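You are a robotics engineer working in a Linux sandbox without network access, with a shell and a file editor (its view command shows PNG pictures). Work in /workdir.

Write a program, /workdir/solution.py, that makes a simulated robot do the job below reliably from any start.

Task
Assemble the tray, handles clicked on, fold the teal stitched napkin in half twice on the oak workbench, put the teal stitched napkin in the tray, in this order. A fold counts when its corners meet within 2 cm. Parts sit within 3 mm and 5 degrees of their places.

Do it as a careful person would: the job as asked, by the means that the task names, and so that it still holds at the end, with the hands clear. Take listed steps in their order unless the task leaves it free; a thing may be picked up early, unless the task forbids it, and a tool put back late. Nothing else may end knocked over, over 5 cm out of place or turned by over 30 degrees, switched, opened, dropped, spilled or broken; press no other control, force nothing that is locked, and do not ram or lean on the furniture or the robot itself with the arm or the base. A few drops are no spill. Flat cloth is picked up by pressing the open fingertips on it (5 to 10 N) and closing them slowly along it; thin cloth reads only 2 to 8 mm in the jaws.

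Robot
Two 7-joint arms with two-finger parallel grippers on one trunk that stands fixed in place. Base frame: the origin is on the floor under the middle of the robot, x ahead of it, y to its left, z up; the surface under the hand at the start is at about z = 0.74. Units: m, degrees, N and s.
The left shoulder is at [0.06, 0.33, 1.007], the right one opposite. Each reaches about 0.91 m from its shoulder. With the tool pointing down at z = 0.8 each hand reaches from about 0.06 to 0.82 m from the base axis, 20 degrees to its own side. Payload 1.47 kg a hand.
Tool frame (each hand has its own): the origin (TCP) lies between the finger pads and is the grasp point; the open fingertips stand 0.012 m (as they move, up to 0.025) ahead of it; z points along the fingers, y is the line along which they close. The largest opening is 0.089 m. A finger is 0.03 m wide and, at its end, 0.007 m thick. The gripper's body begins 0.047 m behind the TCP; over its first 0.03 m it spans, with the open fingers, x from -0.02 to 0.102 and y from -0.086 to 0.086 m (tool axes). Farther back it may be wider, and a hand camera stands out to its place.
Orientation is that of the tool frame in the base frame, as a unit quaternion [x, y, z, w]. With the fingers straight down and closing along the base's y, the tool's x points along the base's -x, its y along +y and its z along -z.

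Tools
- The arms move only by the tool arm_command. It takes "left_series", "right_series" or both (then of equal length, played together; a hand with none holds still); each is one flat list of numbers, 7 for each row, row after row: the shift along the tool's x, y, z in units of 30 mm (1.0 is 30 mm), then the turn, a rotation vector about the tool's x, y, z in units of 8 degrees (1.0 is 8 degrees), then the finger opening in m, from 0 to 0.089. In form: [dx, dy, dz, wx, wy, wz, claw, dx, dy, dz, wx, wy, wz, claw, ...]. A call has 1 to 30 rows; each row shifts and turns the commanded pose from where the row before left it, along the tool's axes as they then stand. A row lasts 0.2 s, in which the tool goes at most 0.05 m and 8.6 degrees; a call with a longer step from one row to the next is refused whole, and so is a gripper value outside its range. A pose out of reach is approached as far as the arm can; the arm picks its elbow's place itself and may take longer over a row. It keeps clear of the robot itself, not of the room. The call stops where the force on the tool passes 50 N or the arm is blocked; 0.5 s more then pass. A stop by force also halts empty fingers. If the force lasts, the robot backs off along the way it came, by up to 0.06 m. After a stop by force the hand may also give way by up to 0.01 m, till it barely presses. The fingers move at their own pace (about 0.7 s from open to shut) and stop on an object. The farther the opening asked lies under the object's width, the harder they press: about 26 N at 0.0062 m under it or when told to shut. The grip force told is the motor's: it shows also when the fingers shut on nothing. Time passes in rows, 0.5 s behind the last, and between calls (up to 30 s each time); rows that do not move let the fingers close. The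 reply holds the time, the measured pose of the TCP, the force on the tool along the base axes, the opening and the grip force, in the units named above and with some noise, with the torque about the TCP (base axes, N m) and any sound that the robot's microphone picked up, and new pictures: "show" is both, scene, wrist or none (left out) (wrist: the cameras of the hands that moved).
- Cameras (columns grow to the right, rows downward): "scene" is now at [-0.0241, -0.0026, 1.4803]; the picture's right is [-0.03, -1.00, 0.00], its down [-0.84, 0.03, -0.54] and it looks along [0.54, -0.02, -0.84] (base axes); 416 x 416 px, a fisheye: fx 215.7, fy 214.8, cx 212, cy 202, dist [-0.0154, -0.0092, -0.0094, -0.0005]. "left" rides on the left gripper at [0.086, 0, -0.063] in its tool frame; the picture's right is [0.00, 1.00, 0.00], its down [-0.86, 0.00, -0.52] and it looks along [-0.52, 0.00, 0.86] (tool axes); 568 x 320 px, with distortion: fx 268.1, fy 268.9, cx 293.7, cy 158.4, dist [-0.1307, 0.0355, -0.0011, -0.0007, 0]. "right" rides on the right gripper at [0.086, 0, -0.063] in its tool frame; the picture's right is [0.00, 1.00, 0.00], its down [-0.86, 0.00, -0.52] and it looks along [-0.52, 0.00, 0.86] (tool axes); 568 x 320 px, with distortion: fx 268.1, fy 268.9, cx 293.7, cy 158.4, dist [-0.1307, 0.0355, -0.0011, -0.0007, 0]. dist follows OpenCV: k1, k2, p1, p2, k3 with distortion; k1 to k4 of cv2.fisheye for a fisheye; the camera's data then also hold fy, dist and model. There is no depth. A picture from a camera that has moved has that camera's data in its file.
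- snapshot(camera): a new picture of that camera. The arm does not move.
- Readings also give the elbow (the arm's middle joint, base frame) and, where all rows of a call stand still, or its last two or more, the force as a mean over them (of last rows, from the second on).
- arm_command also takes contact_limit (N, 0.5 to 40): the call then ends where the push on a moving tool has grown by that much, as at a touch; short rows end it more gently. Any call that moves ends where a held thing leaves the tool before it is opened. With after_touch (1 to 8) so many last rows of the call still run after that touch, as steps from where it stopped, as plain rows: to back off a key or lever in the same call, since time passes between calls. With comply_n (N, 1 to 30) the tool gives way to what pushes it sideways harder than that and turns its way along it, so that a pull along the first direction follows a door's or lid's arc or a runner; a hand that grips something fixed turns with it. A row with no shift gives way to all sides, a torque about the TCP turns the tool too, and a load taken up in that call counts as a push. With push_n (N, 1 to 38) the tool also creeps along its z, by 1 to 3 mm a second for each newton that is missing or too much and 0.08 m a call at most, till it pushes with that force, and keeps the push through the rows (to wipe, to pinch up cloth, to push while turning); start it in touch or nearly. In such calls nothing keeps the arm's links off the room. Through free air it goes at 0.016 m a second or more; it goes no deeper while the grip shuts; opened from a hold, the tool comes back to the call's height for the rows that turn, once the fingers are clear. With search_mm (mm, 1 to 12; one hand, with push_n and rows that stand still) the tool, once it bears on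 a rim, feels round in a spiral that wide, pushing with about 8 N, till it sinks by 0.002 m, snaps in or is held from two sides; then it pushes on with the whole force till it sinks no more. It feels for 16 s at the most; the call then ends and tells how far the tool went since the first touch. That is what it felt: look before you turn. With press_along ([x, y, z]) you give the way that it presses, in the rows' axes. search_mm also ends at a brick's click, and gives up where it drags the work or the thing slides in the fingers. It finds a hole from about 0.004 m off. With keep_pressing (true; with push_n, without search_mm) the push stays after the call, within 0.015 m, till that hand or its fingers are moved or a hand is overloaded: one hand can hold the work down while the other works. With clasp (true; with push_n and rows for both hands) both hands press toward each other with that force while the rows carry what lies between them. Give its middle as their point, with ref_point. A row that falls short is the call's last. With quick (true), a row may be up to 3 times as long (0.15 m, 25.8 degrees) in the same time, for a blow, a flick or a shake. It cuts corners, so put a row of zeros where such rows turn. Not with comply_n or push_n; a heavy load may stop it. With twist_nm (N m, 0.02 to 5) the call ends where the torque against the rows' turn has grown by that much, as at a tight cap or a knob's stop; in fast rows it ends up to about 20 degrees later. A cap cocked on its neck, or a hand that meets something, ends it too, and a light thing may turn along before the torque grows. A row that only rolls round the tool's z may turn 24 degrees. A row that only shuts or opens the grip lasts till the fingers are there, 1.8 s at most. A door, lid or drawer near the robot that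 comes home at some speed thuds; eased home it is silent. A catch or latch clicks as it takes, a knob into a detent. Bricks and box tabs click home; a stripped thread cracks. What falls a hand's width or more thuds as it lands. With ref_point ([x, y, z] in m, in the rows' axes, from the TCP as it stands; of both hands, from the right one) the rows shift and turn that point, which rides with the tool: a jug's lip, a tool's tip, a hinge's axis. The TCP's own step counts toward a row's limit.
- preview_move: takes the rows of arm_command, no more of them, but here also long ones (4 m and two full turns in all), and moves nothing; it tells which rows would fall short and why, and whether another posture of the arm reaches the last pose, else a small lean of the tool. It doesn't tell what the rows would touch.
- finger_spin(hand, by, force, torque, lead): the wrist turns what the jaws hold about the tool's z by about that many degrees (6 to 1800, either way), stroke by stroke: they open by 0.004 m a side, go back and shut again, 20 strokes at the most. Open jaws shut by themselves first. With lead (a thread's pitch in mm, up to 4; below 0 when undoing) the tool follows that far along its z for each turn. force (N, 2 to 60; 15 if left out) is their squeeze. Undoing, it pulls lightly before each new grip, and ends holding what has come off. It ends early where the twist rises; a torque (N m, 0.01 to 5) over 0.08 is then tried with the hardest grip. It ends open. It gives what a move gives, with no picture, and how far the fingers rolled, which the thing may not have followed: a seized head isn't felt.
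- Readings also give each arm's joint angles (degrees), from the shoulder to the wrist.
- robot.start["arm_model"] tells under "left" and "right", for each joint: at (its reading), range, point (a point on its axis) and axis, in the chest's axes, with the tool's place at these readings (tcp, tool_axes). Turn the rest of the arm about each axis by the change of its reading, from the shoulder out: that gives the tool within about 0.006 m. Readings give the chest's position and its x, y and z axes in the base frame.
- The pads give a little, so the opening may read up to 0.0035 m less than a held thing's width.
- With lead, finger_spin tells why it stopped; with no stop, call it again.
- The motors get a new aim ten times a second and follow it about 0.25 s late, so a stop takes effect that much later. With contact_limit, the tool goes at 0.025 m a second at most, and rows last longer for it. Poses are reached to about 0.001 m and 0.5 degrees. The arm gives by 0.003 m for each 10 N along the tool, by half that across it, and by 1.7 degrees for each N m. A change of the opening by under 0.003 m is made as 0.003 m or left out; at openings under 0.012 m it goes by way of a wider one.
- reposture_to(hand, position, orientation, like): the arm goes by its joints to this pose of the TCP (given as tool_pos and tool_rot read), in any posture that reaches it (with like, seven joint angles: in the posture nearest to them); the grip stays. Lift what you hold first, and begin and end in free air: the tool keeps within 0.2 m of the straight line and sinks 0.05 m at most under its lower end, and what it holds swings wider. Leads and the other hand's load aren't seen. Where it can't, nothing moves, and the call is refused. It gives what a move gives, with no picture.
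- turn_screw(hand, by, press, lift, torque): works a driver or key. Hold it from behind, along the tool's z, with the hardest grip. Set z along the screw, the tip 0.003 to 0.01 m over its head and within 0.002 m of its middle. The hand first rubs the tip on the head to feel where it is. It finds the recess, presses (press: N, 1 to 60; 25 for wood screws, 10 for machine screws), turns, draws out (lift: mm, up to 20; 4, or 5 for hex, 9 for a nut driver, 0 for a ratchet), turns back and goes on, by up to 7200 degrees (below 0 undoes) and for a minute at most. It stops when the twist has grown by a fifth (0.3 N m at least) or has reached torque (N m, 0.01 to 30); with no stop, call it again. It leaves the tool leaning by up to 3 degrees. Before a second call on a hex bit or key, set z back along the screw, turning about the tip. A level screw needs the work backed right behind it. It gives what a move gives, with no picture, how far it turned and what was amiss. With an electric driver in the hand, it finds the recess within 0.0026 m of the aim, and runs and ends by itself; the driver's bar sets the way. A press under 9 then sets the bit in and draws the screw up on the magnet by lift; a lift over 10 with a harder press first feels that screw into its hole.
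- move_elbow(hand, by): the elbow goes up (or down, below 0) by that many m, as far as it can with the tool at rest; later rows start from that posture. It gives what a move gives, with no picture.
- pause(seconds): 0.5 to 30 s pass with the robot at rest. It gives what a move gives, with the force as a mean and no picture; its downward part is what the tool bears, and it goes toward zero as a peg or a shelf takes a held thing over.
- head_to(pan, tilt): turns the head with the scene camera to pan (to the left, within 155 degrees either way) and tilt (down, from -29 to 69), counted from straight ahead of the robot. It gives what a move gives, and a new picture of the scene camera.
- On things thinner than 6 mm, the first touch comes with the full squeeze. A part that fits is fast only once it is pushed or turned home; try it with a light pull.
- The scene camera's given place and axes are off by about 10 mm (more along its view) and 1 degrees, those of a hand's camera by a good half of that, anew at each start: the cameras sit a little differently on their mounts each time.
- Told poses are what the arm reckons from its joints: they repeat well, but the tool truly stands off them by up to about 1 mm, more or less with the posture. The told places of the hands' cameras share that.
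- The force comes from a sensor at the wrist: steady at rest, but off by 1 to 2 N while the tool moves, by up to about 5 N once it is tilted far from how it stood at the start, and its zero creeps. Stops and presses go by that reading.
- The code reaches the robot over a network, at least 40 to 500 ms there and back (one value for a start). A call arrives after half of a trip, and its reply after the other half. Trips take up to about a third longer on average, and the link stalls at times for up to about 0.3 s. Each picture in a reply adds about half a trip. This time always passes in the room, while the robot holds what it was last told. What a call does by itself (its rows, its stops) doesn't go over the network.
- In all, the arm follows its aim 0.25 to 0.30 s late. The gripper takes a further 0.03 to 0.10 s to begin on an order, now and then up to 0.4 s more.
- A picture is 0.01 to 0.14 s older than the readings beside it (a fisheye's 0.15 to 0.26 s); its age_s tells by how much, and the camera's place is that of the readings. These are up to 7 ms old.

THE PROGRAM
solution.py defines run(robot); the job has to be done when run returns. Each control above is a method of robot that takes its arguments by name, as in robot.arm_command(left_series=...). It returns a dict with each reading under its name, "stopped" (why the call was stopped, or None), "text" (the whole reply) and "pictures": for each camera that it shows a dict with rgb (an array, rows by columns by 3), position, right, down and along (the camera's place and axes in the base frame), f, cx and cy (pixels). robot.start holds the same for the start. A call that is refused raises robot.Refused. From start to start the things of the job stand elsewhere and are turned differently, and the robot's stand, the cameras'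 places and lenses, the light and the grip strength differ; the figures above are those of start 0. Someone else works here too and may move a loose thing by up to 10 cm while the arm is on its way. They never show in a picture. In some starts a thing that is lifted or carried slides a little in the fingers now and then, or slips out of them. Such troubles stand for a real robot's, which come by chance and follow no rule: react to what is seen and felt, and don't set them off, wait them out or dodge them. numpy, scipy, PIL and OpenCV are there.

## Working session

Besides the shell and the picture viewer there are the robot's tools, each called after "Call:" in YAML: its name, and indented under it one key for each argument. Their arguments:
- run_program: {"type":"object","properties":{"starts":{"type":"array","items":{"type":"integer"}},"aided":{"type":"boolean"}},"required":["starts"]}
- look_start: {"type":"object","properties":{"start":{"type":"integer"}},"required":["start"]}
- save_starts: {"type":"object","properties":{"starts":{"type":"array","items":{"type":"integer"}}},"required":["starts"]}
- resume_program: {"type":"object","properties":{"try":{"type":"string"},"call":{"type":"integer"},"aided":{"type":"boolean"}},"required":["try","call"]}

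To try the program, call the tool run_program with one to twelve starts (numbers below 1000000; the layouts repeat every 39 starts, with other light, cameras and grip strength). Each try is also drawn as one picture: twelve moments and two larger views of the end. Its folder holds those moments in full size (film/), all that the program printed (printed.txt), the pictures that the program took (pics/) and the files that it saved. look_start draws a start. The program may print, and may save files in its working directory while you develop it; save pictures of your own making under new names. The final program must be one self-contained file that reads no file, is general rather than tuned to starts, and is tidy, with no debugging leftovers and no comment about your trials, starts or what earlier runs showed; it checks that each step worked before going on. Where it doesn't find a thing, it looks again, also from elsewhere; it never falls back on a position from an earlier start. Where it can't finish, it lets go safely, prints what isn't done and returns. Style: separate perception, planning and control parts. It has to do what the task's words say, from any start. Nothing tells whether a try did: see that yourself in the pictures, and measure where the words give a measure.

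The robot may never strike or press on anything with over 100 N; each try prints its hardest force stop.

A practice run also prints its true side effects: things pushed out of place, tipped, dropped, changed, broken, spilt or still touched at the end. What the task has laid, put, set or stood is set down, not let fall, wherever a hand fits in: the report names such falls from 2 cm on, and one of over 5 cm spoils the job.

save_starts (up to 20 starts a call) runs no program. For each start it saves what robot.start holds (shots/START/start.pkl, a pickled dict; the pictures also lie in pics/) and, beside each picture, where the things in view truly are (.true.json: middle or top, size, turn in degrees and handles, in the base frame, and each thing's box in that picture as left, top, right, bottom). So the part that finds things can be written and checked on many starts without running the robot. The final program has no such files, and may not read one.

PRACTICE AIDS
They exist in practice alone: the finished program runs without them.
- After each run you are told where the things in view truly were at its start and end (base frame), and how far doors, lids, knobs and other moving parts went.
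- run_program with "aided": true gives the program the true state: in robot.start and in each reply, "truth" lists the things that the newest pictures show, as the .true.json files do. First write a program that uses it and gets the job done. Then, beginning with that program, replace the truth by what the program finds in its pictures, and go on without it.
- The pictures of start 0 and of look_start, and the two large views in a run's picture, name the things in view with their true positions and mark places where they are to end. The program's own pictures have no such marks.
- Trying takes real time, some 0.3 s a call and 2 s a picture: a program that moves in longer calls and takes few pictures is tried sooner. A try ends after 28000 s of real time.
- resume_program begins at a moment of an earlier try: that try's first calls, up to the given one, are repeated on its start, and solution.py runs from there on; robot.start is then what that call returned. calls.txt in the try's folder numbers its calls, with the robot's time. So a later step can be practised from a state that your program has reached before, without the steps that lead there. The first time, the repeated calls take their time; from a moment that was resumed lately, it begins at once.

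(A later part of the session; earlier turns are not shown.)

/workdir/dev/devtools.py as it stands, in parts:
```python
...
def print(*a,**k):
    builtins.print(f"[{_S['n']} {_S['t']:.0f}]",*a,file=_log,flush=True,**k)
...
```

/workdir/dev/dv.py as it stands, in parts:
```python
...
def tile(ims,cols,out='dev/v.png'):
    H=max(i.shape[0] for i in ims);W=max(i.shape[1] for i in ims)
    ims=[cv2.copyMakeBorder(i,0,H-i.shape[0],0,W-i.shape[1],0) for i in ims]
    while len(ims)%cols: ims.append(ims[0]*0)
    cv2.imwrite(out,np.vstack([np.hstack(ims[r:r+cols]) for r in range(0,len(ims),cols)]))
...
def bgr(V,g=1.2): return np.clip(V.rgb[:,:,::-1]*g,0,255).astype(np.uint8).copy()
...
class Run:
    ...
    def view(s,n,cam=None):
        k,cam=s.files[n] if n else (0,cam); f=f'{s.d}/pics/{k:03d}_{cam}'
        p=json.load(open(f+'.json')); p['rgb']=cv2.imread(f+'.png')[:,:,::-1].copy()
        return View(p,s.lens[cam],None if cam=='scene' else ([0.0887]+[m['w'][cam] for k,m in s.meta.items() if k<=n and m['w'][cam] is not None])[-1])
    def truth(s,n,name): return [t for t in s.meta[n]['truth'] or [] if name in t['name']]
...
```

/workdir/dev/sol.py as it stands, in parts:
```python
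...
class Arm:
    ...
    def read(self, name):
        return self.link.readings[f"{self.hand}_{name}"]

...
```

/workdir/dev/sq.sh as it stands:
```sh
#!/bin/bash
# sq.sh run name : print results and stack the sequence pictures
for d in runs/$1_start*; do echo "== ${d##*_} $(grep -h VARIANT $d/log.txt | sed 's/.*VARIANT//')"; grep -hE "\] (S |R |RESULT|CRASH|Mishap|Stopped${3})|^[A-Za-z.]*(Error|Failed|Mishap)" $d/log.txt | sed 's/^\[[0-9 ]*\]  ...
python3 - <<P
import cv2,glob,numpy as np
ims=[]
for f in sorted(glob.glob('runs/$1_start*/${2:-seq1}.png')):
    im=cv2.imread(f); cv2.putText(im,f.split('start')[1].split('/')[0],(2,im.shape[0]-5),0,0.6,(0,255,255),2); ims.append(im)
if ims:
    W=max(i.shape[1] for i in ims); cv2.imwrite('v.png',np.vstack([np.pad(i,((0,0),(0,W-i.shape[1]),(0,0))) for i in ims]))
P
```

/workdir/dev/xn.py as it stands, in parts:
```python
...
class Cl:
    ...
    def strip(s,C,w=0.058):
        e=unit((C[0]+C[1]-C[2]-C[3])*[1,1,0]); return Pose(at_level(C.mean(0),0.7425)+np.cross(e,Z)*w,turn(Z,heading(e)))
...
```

Call:
run_program:
  starts: [0,1,2,3,7,11,12,21,22,24,23,31]
  aided: true

```text
start 0: the program ran to its end; ended at 146 s after 74 calls; force stops 0; side effects: none; picture: runs/053_start0/film.png
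truly, at the start (base frame, m): notched tray side middle [0.588, -0.17, 0.767], turned 0.0 degrees; plain tray side middle [0.588, -0.216, 0.763], turned 0.0 degrees; notched tray side middle [0.588, -0.262, 0.767], turned 0.0 degrees; plain tray side middle [0.588, -0.308, 0.763], turned 0.0 degrees; brass handle middle [0.738, -0.337, 0.744], turned -130.0 degrees; brass handle middle [0.463, -0.348, 0.748], turned -152.0 degrees; teal stitched napkin middle [0.542, 0.271, 0.741], its own corners [[0.634, 0.118, 0.741], [0.694, 0.354, 0.742], [0.456, 0.418, 0.741], [0.395, 0.182, 0.743]], 100% lying open; oak workbench top [0.598, -0.34, 0.74], turned -90.0 degrees; tray top [0.588, -0.025, 0.754], turned -90.0 degrees; tray parts board middle [0.588, -0.16, 0.751], turned -90.0 degrees; napkin tray middle [0.588, -0.025, 0.75], turned -90.0 degrees
truly, at the end (base frame, m): notched tray side middle [0.588, -0.17, 0.767], turned 0.0 degrees; plain tray side middle [0.588, -0.216, 0.763], turned 0.0 degrees; notched tray side middle [0.588, -0.262, 0.767], turned 0.0 degrees; plain tray side middle [0.588, -0.308, 0.763], turned 0.0 degrees; brass handle middle [0.463, -0.348, 0.748], turned -152.0 degrees; teal stitched napkin middle [0.337, 0.215, 0.746], its own corners [[0.283, 0.126, 0.741], [0.258, 0.3, 0.741], [0.284, 0.194, 0.754], [0.283, 0.126, 0.744]], 36% lying open; oak workbench top [0.598, -0.34, 0.74], turned -90.0 degrees; tray top [0.588, -0.025, 0.754], turned -90.0 degrees

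start 1: the program ran to its end; ended at 236 s after 112 calls; force stops 0; side effects: none; picture: runs/053_start1/film.png
truly, at the start (base frame, m): notched tray side middle [0.588, -0.17, 0.767], turned 0.0 degrees; plain tray side middle [0.588, -0.216, 0.763], turned 0.0 degrees; notched tray side middle [0.588, -0.262, 0.767], turned 0.0 degrees; plain tray side middle [0.588, -0.308, 0.763], turned 0.0 degrees; brass handle middle [0.636, -0.119, 0.758], turned -125.0 degrees; brass handle middle [0.58, -0.384, 0.75], turned 47.0 degrees; teal stitched napkin middle [0.62, 0.289, 0.741], its own corners [[0.699, 0.128, 0.741], [0.779, 0.359, 0.742], [0.547, 0.443, 0.741], [0.467, 0.212, 0.743]], 100% lying open; oak workbench top [0.598, -0.34, 0.74], turned -90.0 degrees; tray top [0.588, -0.025, 0.754], turned -90.0 degrees; napkin tray middle [0.588, -0.025, 0.75], turned -90.0 degrees
truly, at the end (base frame, m): notched tray side middle [0.588, -0.17, 0.767], turned 0.0 degrees; plain tray side middle [0.588, -0.216, 0.763], turned 0.0 degrees; notched tray side middle [0.588, -0.262, 0.767], turned 0.0 degrees; plain tray side middle [0.588, -0.308, 0.763], turned 0.0 degrees; brass handle middle [0.58, -0.384, 0.75], turned 47.0 degrees; teal stitched napkin middle [0.594, -0.018, 0.761], its own corners [[0.544, -0.081, 0.756], [0.534, -0.066, 0.757], [0.537, -0.074, 0.758], [0.537, -0.079, 0.758]], 24% lying open; oak workbench top [0.598, -0.34, 0.74], turned -90.0 degrees; tray top [0.588, -0.025, 0.754], turned -90.0 degrees

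start 2: the program ran to its end; ended at 234 s after 124 calls; force stops 0; side effects: none; picture: runs/053_start2/film.png
truly, at the start (base frame, m): notched tray side middle [0.638, -0.27, 0.767], turned 0.0 degrees; plain tray side middle [0.638, -0.316, 0.763], turned 0.0 degrees; notched tray side middle [0.638, -0.362, 0.767], turned 0.0 degrees; plain tray side middle [0.638, -0.408, 0.763], turned 0.0 degrees; brass handle middle [0.73, -0.445, 0.75], turned 35.0 degrees; brass handle middle [0.558, -0.462, 0.75], turned 84.0 degrees; teal stitched napkin middle [0.661, 0.178, 0.741], its own corners [[0.826, 0.109, 0.741], [0.735, 0.335, 0.742], [0.505, 0.246, 0.741], [0.596, 0.019, 0.743]], 100% lying open; oak workbench top [0.648, -0.44, 0.74], turned -90.0 degrees; tray top [0.638, -0.125, 0.754], turned -90.0 degrees; napkin tray middle [0.638, -0.125, 0.75], turned -90.0 degrees
truly, at the end (base frame, m): notched tray side middle [0.638, -0.27, 0.767], turned 0.0 degrees; plain tray side middle [0.638, -0.316, 0.763], turned 0.0 degrees; notched tray side middle [0.638, -0.362, 0.767], turned 0.0 degrees; plain tray side middle [0.638, -0.408, 0.763], turned 0.0 degrees; brass handle middle [0.558, -0.462, 0.75], turned 84.0 degrees; teal stitched napkin middle [0.64, -0.128, 0.758], its own corners [[0.575, -0.186, 0.755], [0.579, -0.178, 0.762], [0.579, -0.184, 0.758], [0.581, -0.189, 0.758]], 27% lying open

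start 3: the program ran to its end; ended at 227 s after 112 calls; force stops 0; side effects: none; picture: runs/053_start3/film.png
truly, at the start (base frame, m): notched tray side middle [0.688, -0.22, 0.767], turned 0.0 degrees; plain tray side middle [0.688, -0.266, 0.763], turned 0.0 degrees; notched tray side middle [0.688, -0.312, 0.767], turned 0.0 degrees; plain tray side middle [0.688, -0.358, 0.763], turned 0.0 degrees; brass handle middle [0.72, -0.547, 0.744], turned -5.0 degrees; teal stitched napkin middle [0.707, 0.209, 0.741], its own corners [[0.837, 0.085, 0.741], [0.833, 0.329, 0.742], [0.586, 0.328, 0.741], [0.59, 0.084, 0.743]], 100% lying open; oak workbench top [0.698, -0.39, 0.74], turned -90.0 degrees; tray top [0.688, -0.075, 0.754], turned -90.0 degrees; napkin tray middle [0.688, -0.075, 0.75], turned -90.0 degrees
truly, at the end (base frame, m): notched tray side middle [0.688, -0.22, 0.767], turned 0.0 degrees; teal stitched napkin middle [0.691, -0.076, 0.758], its own corners [[0.632, -0.14, 0.755], [0.631, -0.123, 0.76], [0.633, -0.13, 0.759], [0.633, -0.138, 0.759]], 27% lying open

start 7: the program ran to its end; ended at 235 s after 122 calls; force stops 0; side effects: none; picture: runs/053_start7/film.png
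truly, at the start (base frame, m): notched tray side middle [0.588, -0.22, 0.767], turned 0.0 degrees; plain tray side middle [0.588, -0.266, 0.763], turned 0.0 degrees; notched tray side middle [0.588, -0.312, 0.767], turned 0.0 degrees; plain tray side middle [0.588, -0.358, 0.763], turned 0.0 degrees; brass handle middle [0.609, -0.177, 0.757], turned -108.0 degrees; brass handle middle [0.479, -0.405, 0.75], turned -11.0 degrees; teal stitched napkin middle [0.559, 0.209, 0.741], its own corners [[0.667, 0.066, 0.741], [0.703, 0.308, 0.742], [0.459, 0.346, 0.741], [0.424, 0.104, 0.743]], 100% lying open; oak workbench top [0.598, -0.39, 0.74], turned -90.0 degrees; tray top [0.588, -0.075, 0.754], turned -90.0 degrees; tray parts board middle [0.588, -0.21, 0.751], turned -90.0 degrees; napkin tray middle [0.588, -0.075, 0.75], turned -90.0 degrees
truly, at the end (base frame, m): notched tray side middle [0.588, -0.22, 0.767], turned 0.0 degrees; plain tray side middle [0.588, -0.266, 0.763], turned 0.0 degrees; notched tray side middle [0.588, -0.312, 0.767], turned 0.0 degrees; plain tray side middle [0.588, -0.358, 0.763], turned 0.0 degrees; brass handle middle [0.479, -0.405, 0.75], turned -11.0 degrees; teal stitched napkin middle [0.587, -0.075, 0.758], its own corners [[0.533, -0.138, 0.755], [0.525, -0.129, 0.76], [0.528, -0.136, 0.759], [0.53, -0.132, 0.757]], 26% lying open

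start 11: the program ran to its end; ended at 138 s after 70 calls; force stops 0; side effects: none; picture: runs/053_start11/film.png
truly, at the start (base frame, m): notched tray side middle [0.638, -0.12, 0.767], turned 0.0 degrees; plain tray side middle [0.638, -0.166, 0.763], turned 0.0 degrees; notched tray side middle [0.638, -0.212, 0.767], turned 0.0 degrees; plain tray side middle [0.638, -0.258, 0.763], turned 0.0 degrees; brass handle middle [0.76, -0.385, 0.744], turned 28.0 degrees; brass handle middle [0.546, -0.341, 0.75], turned -95.0 degrees; teal stitched napkin middle [0.658, 0.313, 0.741], its own corners [[0.801, 0.205, 0.741], [0.768, 0.447, 0.742], [0.523, 0.416, 0.741], [0.556, 0.175, 0.743]], 100% lying open; oak workbench top [0.648, -0.29, 0.74], turned -90.0 degrees; tray top [0.638, 0.025, 0.754], turned -90.0 degrees; napkin tray middle [0.638, 0.025, 0.75], turned -90.0 degrees
truly, at the end (base frame, m): notched tray side middle [0.638, -0.12, 0.767], turned 0.0 degrees; plain tray side middle [0.638, -0.166, 0.763], turned 0.0 degrees; notched tray side middle [0.638, -0.212, 0.767], turned 0.0 degrees; plain tray side middle [0.638, -0.258, 0.763], turned 0.0 degrees; brass handle middle [0.546, -0.341, 0.75], turned -95.0 degrees; teal stitched napkin middle [0.382, 0.259, 0.746], its own corners [[0.328, 0.17, 0.741], [0.304, 0.345, 0.741], [0.336, 0.233, 0.763], [0.325, 0.174, 0.744]], 36% lying open

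start 12: the program ran to its end; ended at 247 s after 122 calls; force stops 0; side effects: none; picture: runs/053_start12/film.png
truly, at the start (base frame, m): notched tray side middle [0.688, -0.27, 0.767], turned 0.0 degrees; plain tray side middle [0.688, -0.316, 0.763], turned 0.0 degrees; notched tray side middle [0.688, -0.362, 0.767], turned 0.0 degrees; plain tray side middle [0.688, -0.408, 0.763], turned 0.0 degrees; brass handle middle [0.745, -0.5, 0.75], turned -105.0 degrees; brass handle middle [0.567, -0.49, 0.748], turned 24.0 degrees; teal stitched napkin middle [0.642, 0.208, 0.741], its own corners [[0.715, 0.045, 0.741], [0.803, 0.273, 0.742], [0.574, 0.364, 0.741], [0.486, 0.137, 0.743]], 100% lying open; oak workbench top [0.698, -0.44, 0.74], turned -90.0 degrees; tray top [0.688, -0.125, 0.754], turned -90.0 degrees
truly, at the end (base frame, m): notched tray side middle [0.688, -0.27, 0.767], turned 0.0 degrees; plain tray side middle [0.688, -0.316, 0.763], turned 0.0 degrees; notched tray side middle [0.688, -0.362, 0.767], turned 0.0 degrees; plain tray side middle [0.688, -0.408, 0.763], turned 0.0 degrees; brass handle middle [0.567, -0.49, 0.748], turned 24.0 degrees; teal stitched napkin middle [0.687, -0.131, 0.758], its own corners [[0.63, -0.18, 0.755], [0.626, -0.178, 0.762], [0.628, -0.187, 0.762], [0.629, -0.192, 0.763]], 26% lying open

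start 21: the program ran to its end; ended at 251 s after 124 calls; force stops 0; side effects: none; picture: runs/053_start21/film.png
truly, at the start (base frame, m): notched tray side middle [0.688, -0.17, 0.767], turned 0.0 degrees; plain tray side middle [0.688, -0.216, 0.763], turned 0.0 degrees; notched tray side middle [0.688, -0.262, 0.767], turned 0.0 degrees; plain tray side middle [0.688, -0.308, 0.763], turned 0.0 degrees; brass handle middle [0.732, -0.42, 0.749], turned -106.0 degrees; brass handle middle [0.591, -0.423, 0.748], turned 76.0 degrees; teal stitched napkin middle [0.736, 0.253, 0.741], its own corners [[0.879, 0.145, 0.741], [0.846, 0.387, 0.742], [0.601, 0.356, 0.741], [0.634, 0.114, 0.743]], 100% lying open; oak workbench top [0.698, -0.34, 0.74], turned -90.0 degrees; tray top [0.688, -0.025, 0.754], turned -90.0 degrees; napkin tray middle [0.688, -0.025, 0.75], turned -90.0 degrees
truly, at the end (base frame, m): notched tray side middle [0.688, -0.17, 0.767], turned 0.0 degrees; brass handle middle [0.591, -0.423, 0.748], turned 76.0 degrees; teal stitched napkin middle [0.692, -0.027, 0.758], its own corners [[0.631, -0.089, 0.755], [0.629, -0.072, 0.76], [0.631, -0.081, 0.758], [0.63, -0.087, 0.758]], 27% lying open

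start 22: the program ran to its end; ended at 239 s after 112 calls; force stops 0; side effects: none; picture: runs/053_start22/film.png
truly, at the start (base frame, m): notched tray side middle [0.588, -0.32, 0.767], turned 0.0 degrees; plain tray side middle [0.588, -0.366, 0.763], turned 0.0 degrees; notched tray side middle [0.588, -0.412, 0.767], turned 0.0 degrees; plain tray side middle [0.588, -0.458, 0.763], turned 0.0 degrees; brass handle middle [0.666, -0.487, 0.75], turned -1.0 degrees; brass handle middle [0.491, -0.508, 0.75], turned -82.0 degrees; teal stitched napkin middle [0.551, 0.112, 0.741], its own corners [[0.685, -0.008, 0.741], [0.673, 0.236, 0.742], [0.426, 0.227, 0.741], [0.438, -0.017, 0.743]], 100% lying open; oak workbench top [0.598, -0.49, 0.74], turned -90.0 degrees; tray top [0.588, -0.175, 0.754], turned -90.0 degrees; napkin tray middle [0.588, -0.175, 0.75], turned -90.0 degrees; tray parts board middle [0.588, -0.31, 0.751], turned -90.0 degrees
truly, at the end (base frame, m): notched tray side middle [0.588, -0.32, 0.767], turned 0.0 degrees; plain tray side middle [0.588, -0.366, 0.763], turned 0.0 degrees; notched tray side middle [0.588, -0.412, 0.767], turned 0.0 degrees; plain tray side middle [0.588, -0.458, 0.763], turned 0.0 degrees; brass handle middle [0.491, -0.508, 0.75], turned -82.0 degrees; teal stitched napkin middle [0.59, -0.177, 0.759], its own corners [[0.541, -0.243, 0.755], [0.527, -0.228, 0.76], [0.532, -0.242, 0.757], [0.533, -0.236, 0.756]], 26% lying open; tray top [0.588, -0.175, 0.754], turned -90.0 degrees

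start 24: the program ran to its end; ended at 299 s after 165 calls; force stops 0; side effects: nt napkin is still touched; picture: runs/053_start24/film.png
truly, at the start (base frame, m): notched tray side middle [0.688, -0.12, 0.767], turned 0.0 degrees; plain tray side middle [0.688, -0.166, 0.763], turned 0.0 degrees; notched tray side middle [0.688, -0.212, 0.767], turned 0.0 degrees; plain tray side middle [0.688, -0.258, 0.763], turned 0.0 degrees; brass handle middle [0.737, -0.443, 0.744], turned -126.0 degrees; brass handle middle [0.594, -0.145, 0.75], turned -5.0 degrees; teal stitched napkin middle [0.624, 0.328, 0.741], its own corners [[0.778, 0.239, 0.741], [0.718, 0.475, 0.742], [0.478, 0.415, 0.741], [0.539, 0.179, 0.743]], 100% lying open; oak workbench top [0.698, -0.29, 0.74], turned -90.0 degrees; tray top [0.688, 0.025, 0.754], turned -90.0 degrees; napkin tray middle [0.688, 0.025, 0.75], turned -90.0 degrees
truly, at the end (base frame, m): notched tray side middle [0.688, -0.12, 0.767], turned 0.0 degrees; plain tray side middle [0.688, -0.166, 0.763], turned 0.0 degrees; notched tray side middle [0.688, -0.212, 0.767], turned 0.0 degrees; plain tray side middle [0.688, -0.258, 0.763], turned 0.0 degrees; brass handle middle [0.594, -0.145, 0.75], turned -5.0 degrees; teal stitched napkin middle [0.256, -0.611, 0.978], its own corners [[0.225, -0.559, 0.956], [0.219, -0.569, 0.975], [0.221, -0.563, 0.967], [0.219, -0.563, 0.96]], 9% lying open

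start 23: the program ran to its end; ended at 226 s after 112 calls; force stops 0; side effects: none; picture: runs/053_start23/film.png
truly, at the start (base frame, m): notched tray side middle [0.688, -0.32, 0.767], turned 0.0 degrees; plain tray side middle [0.688, -0.366, 0.763], turned 0.0 degrees; notched tray side middle [0.688, -0.412, 0.767], turned 0.0 degrees; plain tray side middle [0.688, -0.458, 0.763], turned 0.0 degrees; brass handle middle [0.713, -0.552, 0.75], turned 174.0 degrees; brass handle middle [0.61, -0.568, 0.748], turned -14.0 degrees; teal stitched napkin middle [0.71, 0.138, 0.741], its own corners [[0.853, 0.031, 0.741], [0.821, 0.273, 0.742], [0.576, 0.242, 0.741], [0.608, 0.001, 0.743]], 100% lying open; oak workbench top [0.698, -0.49, 0.74], turned -90.0 degrees; tray top [0.688, -0.175, 0.754], turned -90.0 degrees; tray parts board middle [0.688, -0.31, 0.751], turned -90.0 degrees
truly, at the end (base frame, m): teal stitched napkin middle [0.691, -0.176, 0.758], its own corners [[0.63, -0.24, 0.755], [0.628, -0.22, 0.759], [0.629, -0.228, 0.758], [0.635, -0.239, 0.759]], 27% lying open

start 31: the program ran to its end; ended at 249 s after 118 calls; force stops 0; side effects: none; picture: runs/053_start31/film.png
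truly, at the start (base frame, m): notched tray side middle [0.638, -0.22, 0.767], turned 0.0 degrees; plain tray side middle [0.638, -0.266, 0.763], turned 0.0 degrees; notched tray side middle [0.638, -0.312, 0.767], turned 0.0 degrees; plain tray side middle [0.638, -0.358, 0.763], turned 0.0 degrees; brass handle middle [0.674, -0.178, 0.756], turned -19.0 degrees; brass handle middle [0.605, -0.447, 0.75], turned 98.0 degrees; teal stitched napkin middle [0.663, 0.198, 0.741], its own corners [[0.808, 0.093, 0.741], [0.771, 0.334, 0.742], [0.526, 0.299, 0.741], [0.564, 0.058, 0.743]], 100% lying open; oak workbench top [0.648, -0.39, 0.74], turned -90.0 degrees; tray top [0.638, -0.075, 0.754], turned -90.0 degrees
truly, at the end (base frame, m): notched tray side middle [0.638, -0.22, 0.767], turned 0.0 degrees; plain tray side middle [0.638, -0.266, 0.763], turned 0.0 degrees; notched tray side middle [0.638, -0.312, 0.767], turned 0.0 degrees; plain tray side middle [0.638, -0.358, 0.763], turned 0.0 degrees; teal stitched napkin middle [0.64, -0.075, 0.757], its own corners [[0.579, -0.132, 0.756], [0.581, -0.122, 0.763], [0.578, -0.13, 0.758], [0.579, -0.133, 0.759]], 26% lying open
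```

```bash
cd /workdir && cat > dev/sq2.sh <<'E'
#!/bin/bash
# one line per start: spreads after each stroke, last corner state, carry
for d in runs/$1_start*; do python3 - $d <<'P'
import sys,re
d=sys.argv[1]; L=[re.sub(r'^\[[0-9 ]*\] ','',l.rstrip()).replace(', ',',') for l in open(d+'/log.txt')]
g=lambda k:[l[len(k):].strip() for l in L if l.startswith(k)]
r2=g('RESULT2'); r3=g('RESULT3')
print(d.split('start')[1],''.join(g('VARIANT'))[:44],'|',''.join(x[:7] for x in g('S hem')),'|',' '.join(x.split()[0] for x in r2),r2[-1].split(' ',1)[1] if r2 else '','| C',r3[-1] if r3 else '',*[m[:90] for m in dict.fromkeys(g('Mishap:')+g('CRASH')+g('Stopped'))])
P
done
dev/sq.sh $1 ${2:-seq1} >/dev/null
E
chmod +x dev/sq2.sh; dev/sq2.sh 053
```

```text
0 STROKES=[(0,0.032),(-0.04,0.032),(0.04,0.032 | w 6.7 a |   | C  Traceback (most recent call last):
1 STROKES=[(0.03,0.032),(-0.035,0.032),(0,0.04 | w 6.4 a | 16 17 17 [[-3,14,3],[2,7,1],[1,-2,-1],[-1,2,1]] z16 | C 18 [[-6,14,0],[-3,6,1],[4,-1,-1],[-3,1,1]] z38 at [5,6] w 6.1
11 STROKES=[(0.03,0.032),(-0.035,0.032),(0,0.04 | w 6.5 a |   | C  Traceback (most recent call last):
12 STROKES=[(0,0.022),(-0.04,0.032),(0.04,0.032 | w 7.7 a | 17 17 14 15 [[-3,14,3],[-2,6,2],[1,0,-1],[-1,0,1]] z12 | C 14 [[-3,8,3],[-1,-1,3],[1,6,-4],[0,-6,4]] z31 at [0,-5] w 6.7
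2 STROKES=[(0,0.022),(-0.04,0.032),(0.04,0.032 | w 8.0 a | 15 13 12 12 [[0,10,7],[0,4,2],[-3,1,-1],[2,-1,2]] z15 | C 12 [[1,10,6],[1,4,2],[-3,2,-1],[3,-2,2]] z32 at [2,-3] w 7.6
21 STROKES=[(0,0.022),(-0.04,0.032),(0.04,0.032 | w 8.4 a | 33 19 18 18 [[-3,16,4],[-2,9,2],[1,-1,-1],[-1,1,2]] z14 | C 18 [[-2,16,4],[0,7,2],[0,-1,-1],[-1,1,2]] z31 at [3,-2] w 7.1
22 STROKES=[(0,0.032),(-0.04,0.032),(0.04,0.032 | w 2.3 a | 16 17 14 [[-5,8,4],[-2,-3,2],[2,-3,-1],[-2,3,0]] z15 | C 21 [[-10,11,4],[-5,-3,1],[4,-4,-1],[-4,4,0]] z41 at [2,-1] w 8.4
23 STROKES=[(0,0.032),(-0.04,0.032),(0.04,0.032 | w 7.6 a | 22 19 17 [[-2,16,7],[-3,11,1],[-2,1,-1],[2,-1,2]] z13 | C 20 [[-5,19,2],[-4,11,1],[-3,-1,-2],[2,1,2]] z31 at [2,0] w 6.8
24 STROKES=[(0.03,0.032),(-0.035,0.032),(0,0.04 | w 5.9 a | 22 17 15 [[-1,14,5],[0,7,2],[0,-1,-1],[0,1,1]] z15 | C  the arm fell short of a pose. reposture_to was refused: it found no way there; nothing moved. Traceback (most recent call last):
3 STROKES=[(0.03,0.032),(-0.035,0.032),(0,0.04 | w 8.5 a | 15 17 17 [[-1,15,3],[1,8,1],[0,-1,-1],[0,1,1]] z16 | C 18 [[-2,16,3],[0,9,2],[-1,-1,-2],[0,1,2]] z31 at [3,-2] w 7.3
31 STROKES=[(0,0.032),(-0.04,0.032),(0.04,0.032 | w 8.5 a | 18 14 14 [[-3,11,6],[-4,4,2],[1,-1,-1],[-1,1,1]] z13 | C 12 [[2,11,5],[-1,3,0],[0,1,-2],[0,-1,1]] z31 at [3,-1] w 7.5
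7 STROKES=[(0,0.022),(-0.04,0.032),(0.04,0.032 | w 8.0 a | 8 10 12 11 [[-6,6,3],[-4,-1,2],[2,-2,-1],[-2,2,0]] z13 | C 13 [[-7,6,4],[-4,-1,3],[1,-3,-1],[-2,3,1]] z30 at [1,-1] w 7.6
```

View /workdir/v.png

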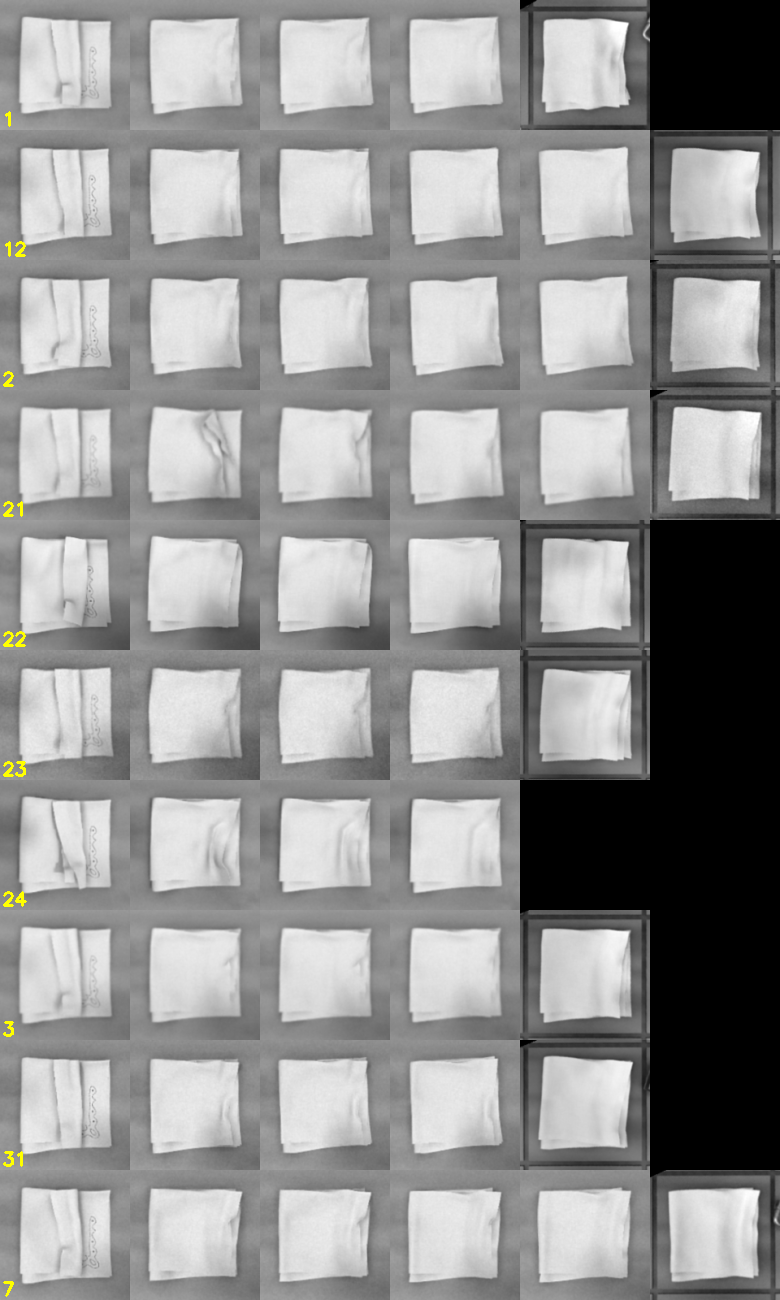

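```bash
cd /workdir && cat > dev/t_a.py <<'E'
exec(open('dev/dv.py').read())
ims=[]
for s in (0,11):
    r=Run(f'053_start{s}')
    ns=[n for n,c in r.pics if c=='left']
    for i,n in enumerate(ns):
        v=r.view(n)
        if v.opening<0.015:
            ims+=[bgr(r.view(k),1.2)[:,60:500] for k in ns[i-1:i+2]]
            for k in ns[i-1:i+2]: print(s,k,np.round(np.array(r.truth(k,'teal')[0]['own_corners'])*1000).tolist())
            break
tile(ims,3,'v.png')
E
python3 dev/t_a.py; grep -h "push_n': 10" runs/053_start*/log.txt | awk 'NR%2==0' | cut -c1-100;  grep -n "fell short" -B5 -A3 runs/053_start24/log.txt | cut -c1-170 | head -12
```

```text
0 58 [[279.0, 108.0, 741.0], [283.0, 352.0, 741.0], [279.0, 352.0, 741.0], [279.0, 108.0, 744.0]]
0 63 [[283.0, 126.0, 741.0], [306.0, 364.0, 741.0], [305.0, 293.0, 799.0], [283.0, 126.0, 744.0]]
0 69 [[283.0, 126.0, 741.0], [258.0, 300.0, 741.0], [284.0, 194.0, 754.0], [283.0, 126.0, 744.0]]
11 54 [[326.0, 155.0, 741.0], [330.0, 400.0, 741.0], [325.0, 399.0, 741.0], [326.0, 155.0, 744.0]]
11 59 [[328.0, 170.0, 741.0], [344.0, 413.0, 741.0], [360.0, 340.0, 803.0], [325.0, 174.0, 744.0]]
11 65 [[328.0, 170.0, 741.0], [304.0, 345.0, 741.0], [336.0, 233.0, 763.0], [325.0, 174.0, 744.0]]
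[61 122]   . arm_c {'push_n': 10} l[345.6,324.6,766.5] F[0.8,1.6,6.8] w6.7 J[7,-8,-7,166,-3,21,2] 
[57 122]   . arm_c {'push_n': 10} l[346.4,320.7,766.6] F[-0.7,1.0,11.3] w6.4 J[-2,-8,4,167,0,20,1] 
[57 116]   . arm_c {'push_n': 10} l[392.1,372.5,766.9] F[-2.2,-0.1,12.7] w6.5 J[-8,0,0,157,0,23,-8] 
[59 120]   . arm_c {'push_n': 10} l[443.3,220.7,766.6] F[-0.1,1.5,9.6] w7.7 J[29,10,-12,144,4,26,14]
[61 125]   . arm_c {'push_n': 10} l[398.5,216.5,766.6] F[-0.8,-0.2,10.5] w8.0 J[20,4,-2,153,-1,23,20
[61 130]   . arm_c {'push_n': 10} l[438.6,319.7,766.9] F[0.2,1.4,9.9] w8.4 J[10,7,-8,148,2,24,0] 
[57 126]   . arm_c {'push_n': 10} l[342.9,166.7,766.4] F[-0.3,1.3,9.7] w2.3 J[32,-1,-2,158,0,22,30] 
[57 122]   . arm_c {'push_n': 10} l[444.9,166.3,766.8] F[-1.0,1.2,10.6] w7.6 J[32,13,-8,140,3,27,22]
[61 143]   . arm_c {'push_n': 10} l[446.1,371.7,766.9] F[-0.6,0.4,9.5] w5.9 J[5,8,-10,146,3,25,-10] 
[57 120]   . arm_c {'push_n': 10} l[444.1,268.9,766.4] F[0.1,1.7,9.9] w8.5 J[18,9,-8,146,2,25,8] 
[63 137]   . arm_c {'push_n': 10} l[393.6,273.5,767.0] F[-1.4,1.6,10.7] w8.5 J[13,1,-3,156,0,23,9] 
[59 119]   . arm_c {'push_n': 10} l[342.9,269.0,766.5] F[0.0,0.6,10.0] w8.0 J[7,-7,6,166,1,21,11] 
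98-[104 221]   . arm_c {'push_n': 6} r[427.6,216.3,767.8] F[-0.4,-0.5,5.8] w6.5 J[36,55,30,75,-29,58,70] 
99-[105 226]   . arm_c  r[663.4,30.0,923.1] F[0.0,0.0,0.4] w4.0 J[26,67,26,21,-23,94,35] 
100-[105 226] ODD {'right hand out of reach, approached as far as the arm can': 'row 25 (row 25: the arm is stretched; short by 0.019 m and 0.0 degrees)'} {}
101-[106 228]   . arm_c  r[665.8,27.8,924.3] F[-0.1,0.0,0.4] w4.0 J[26,68,25,20,-24,94,34] 
102-[106 228] ODD {'right hand out of reach, approached as far as the arm can': 'row 1 (row 1: the arm is stretched; short by 0.015 m and 0.0 degrees)'} {}
103:[106 228] Mishap: the arm fell short of a pose.
104-[107 230]   . arm_c  l[383.9,218.6,948.1] F[0.1,0.5,0.3] w88.7 J[17,-42,6,164,-10,35,30] 
105-[109 233]   . arm_c  l[636.3,327.8,1047.5] F[0.0,0.6,0.2] w88.7 J[15,1,-14,112,1,42,0] 
106-[111 236]   . arm_c  l[735.0,665.8,1039.1] F[-0.2,0.5,0.3] w88.7 J[-19,37,-16,66,29,51,-44] 
```

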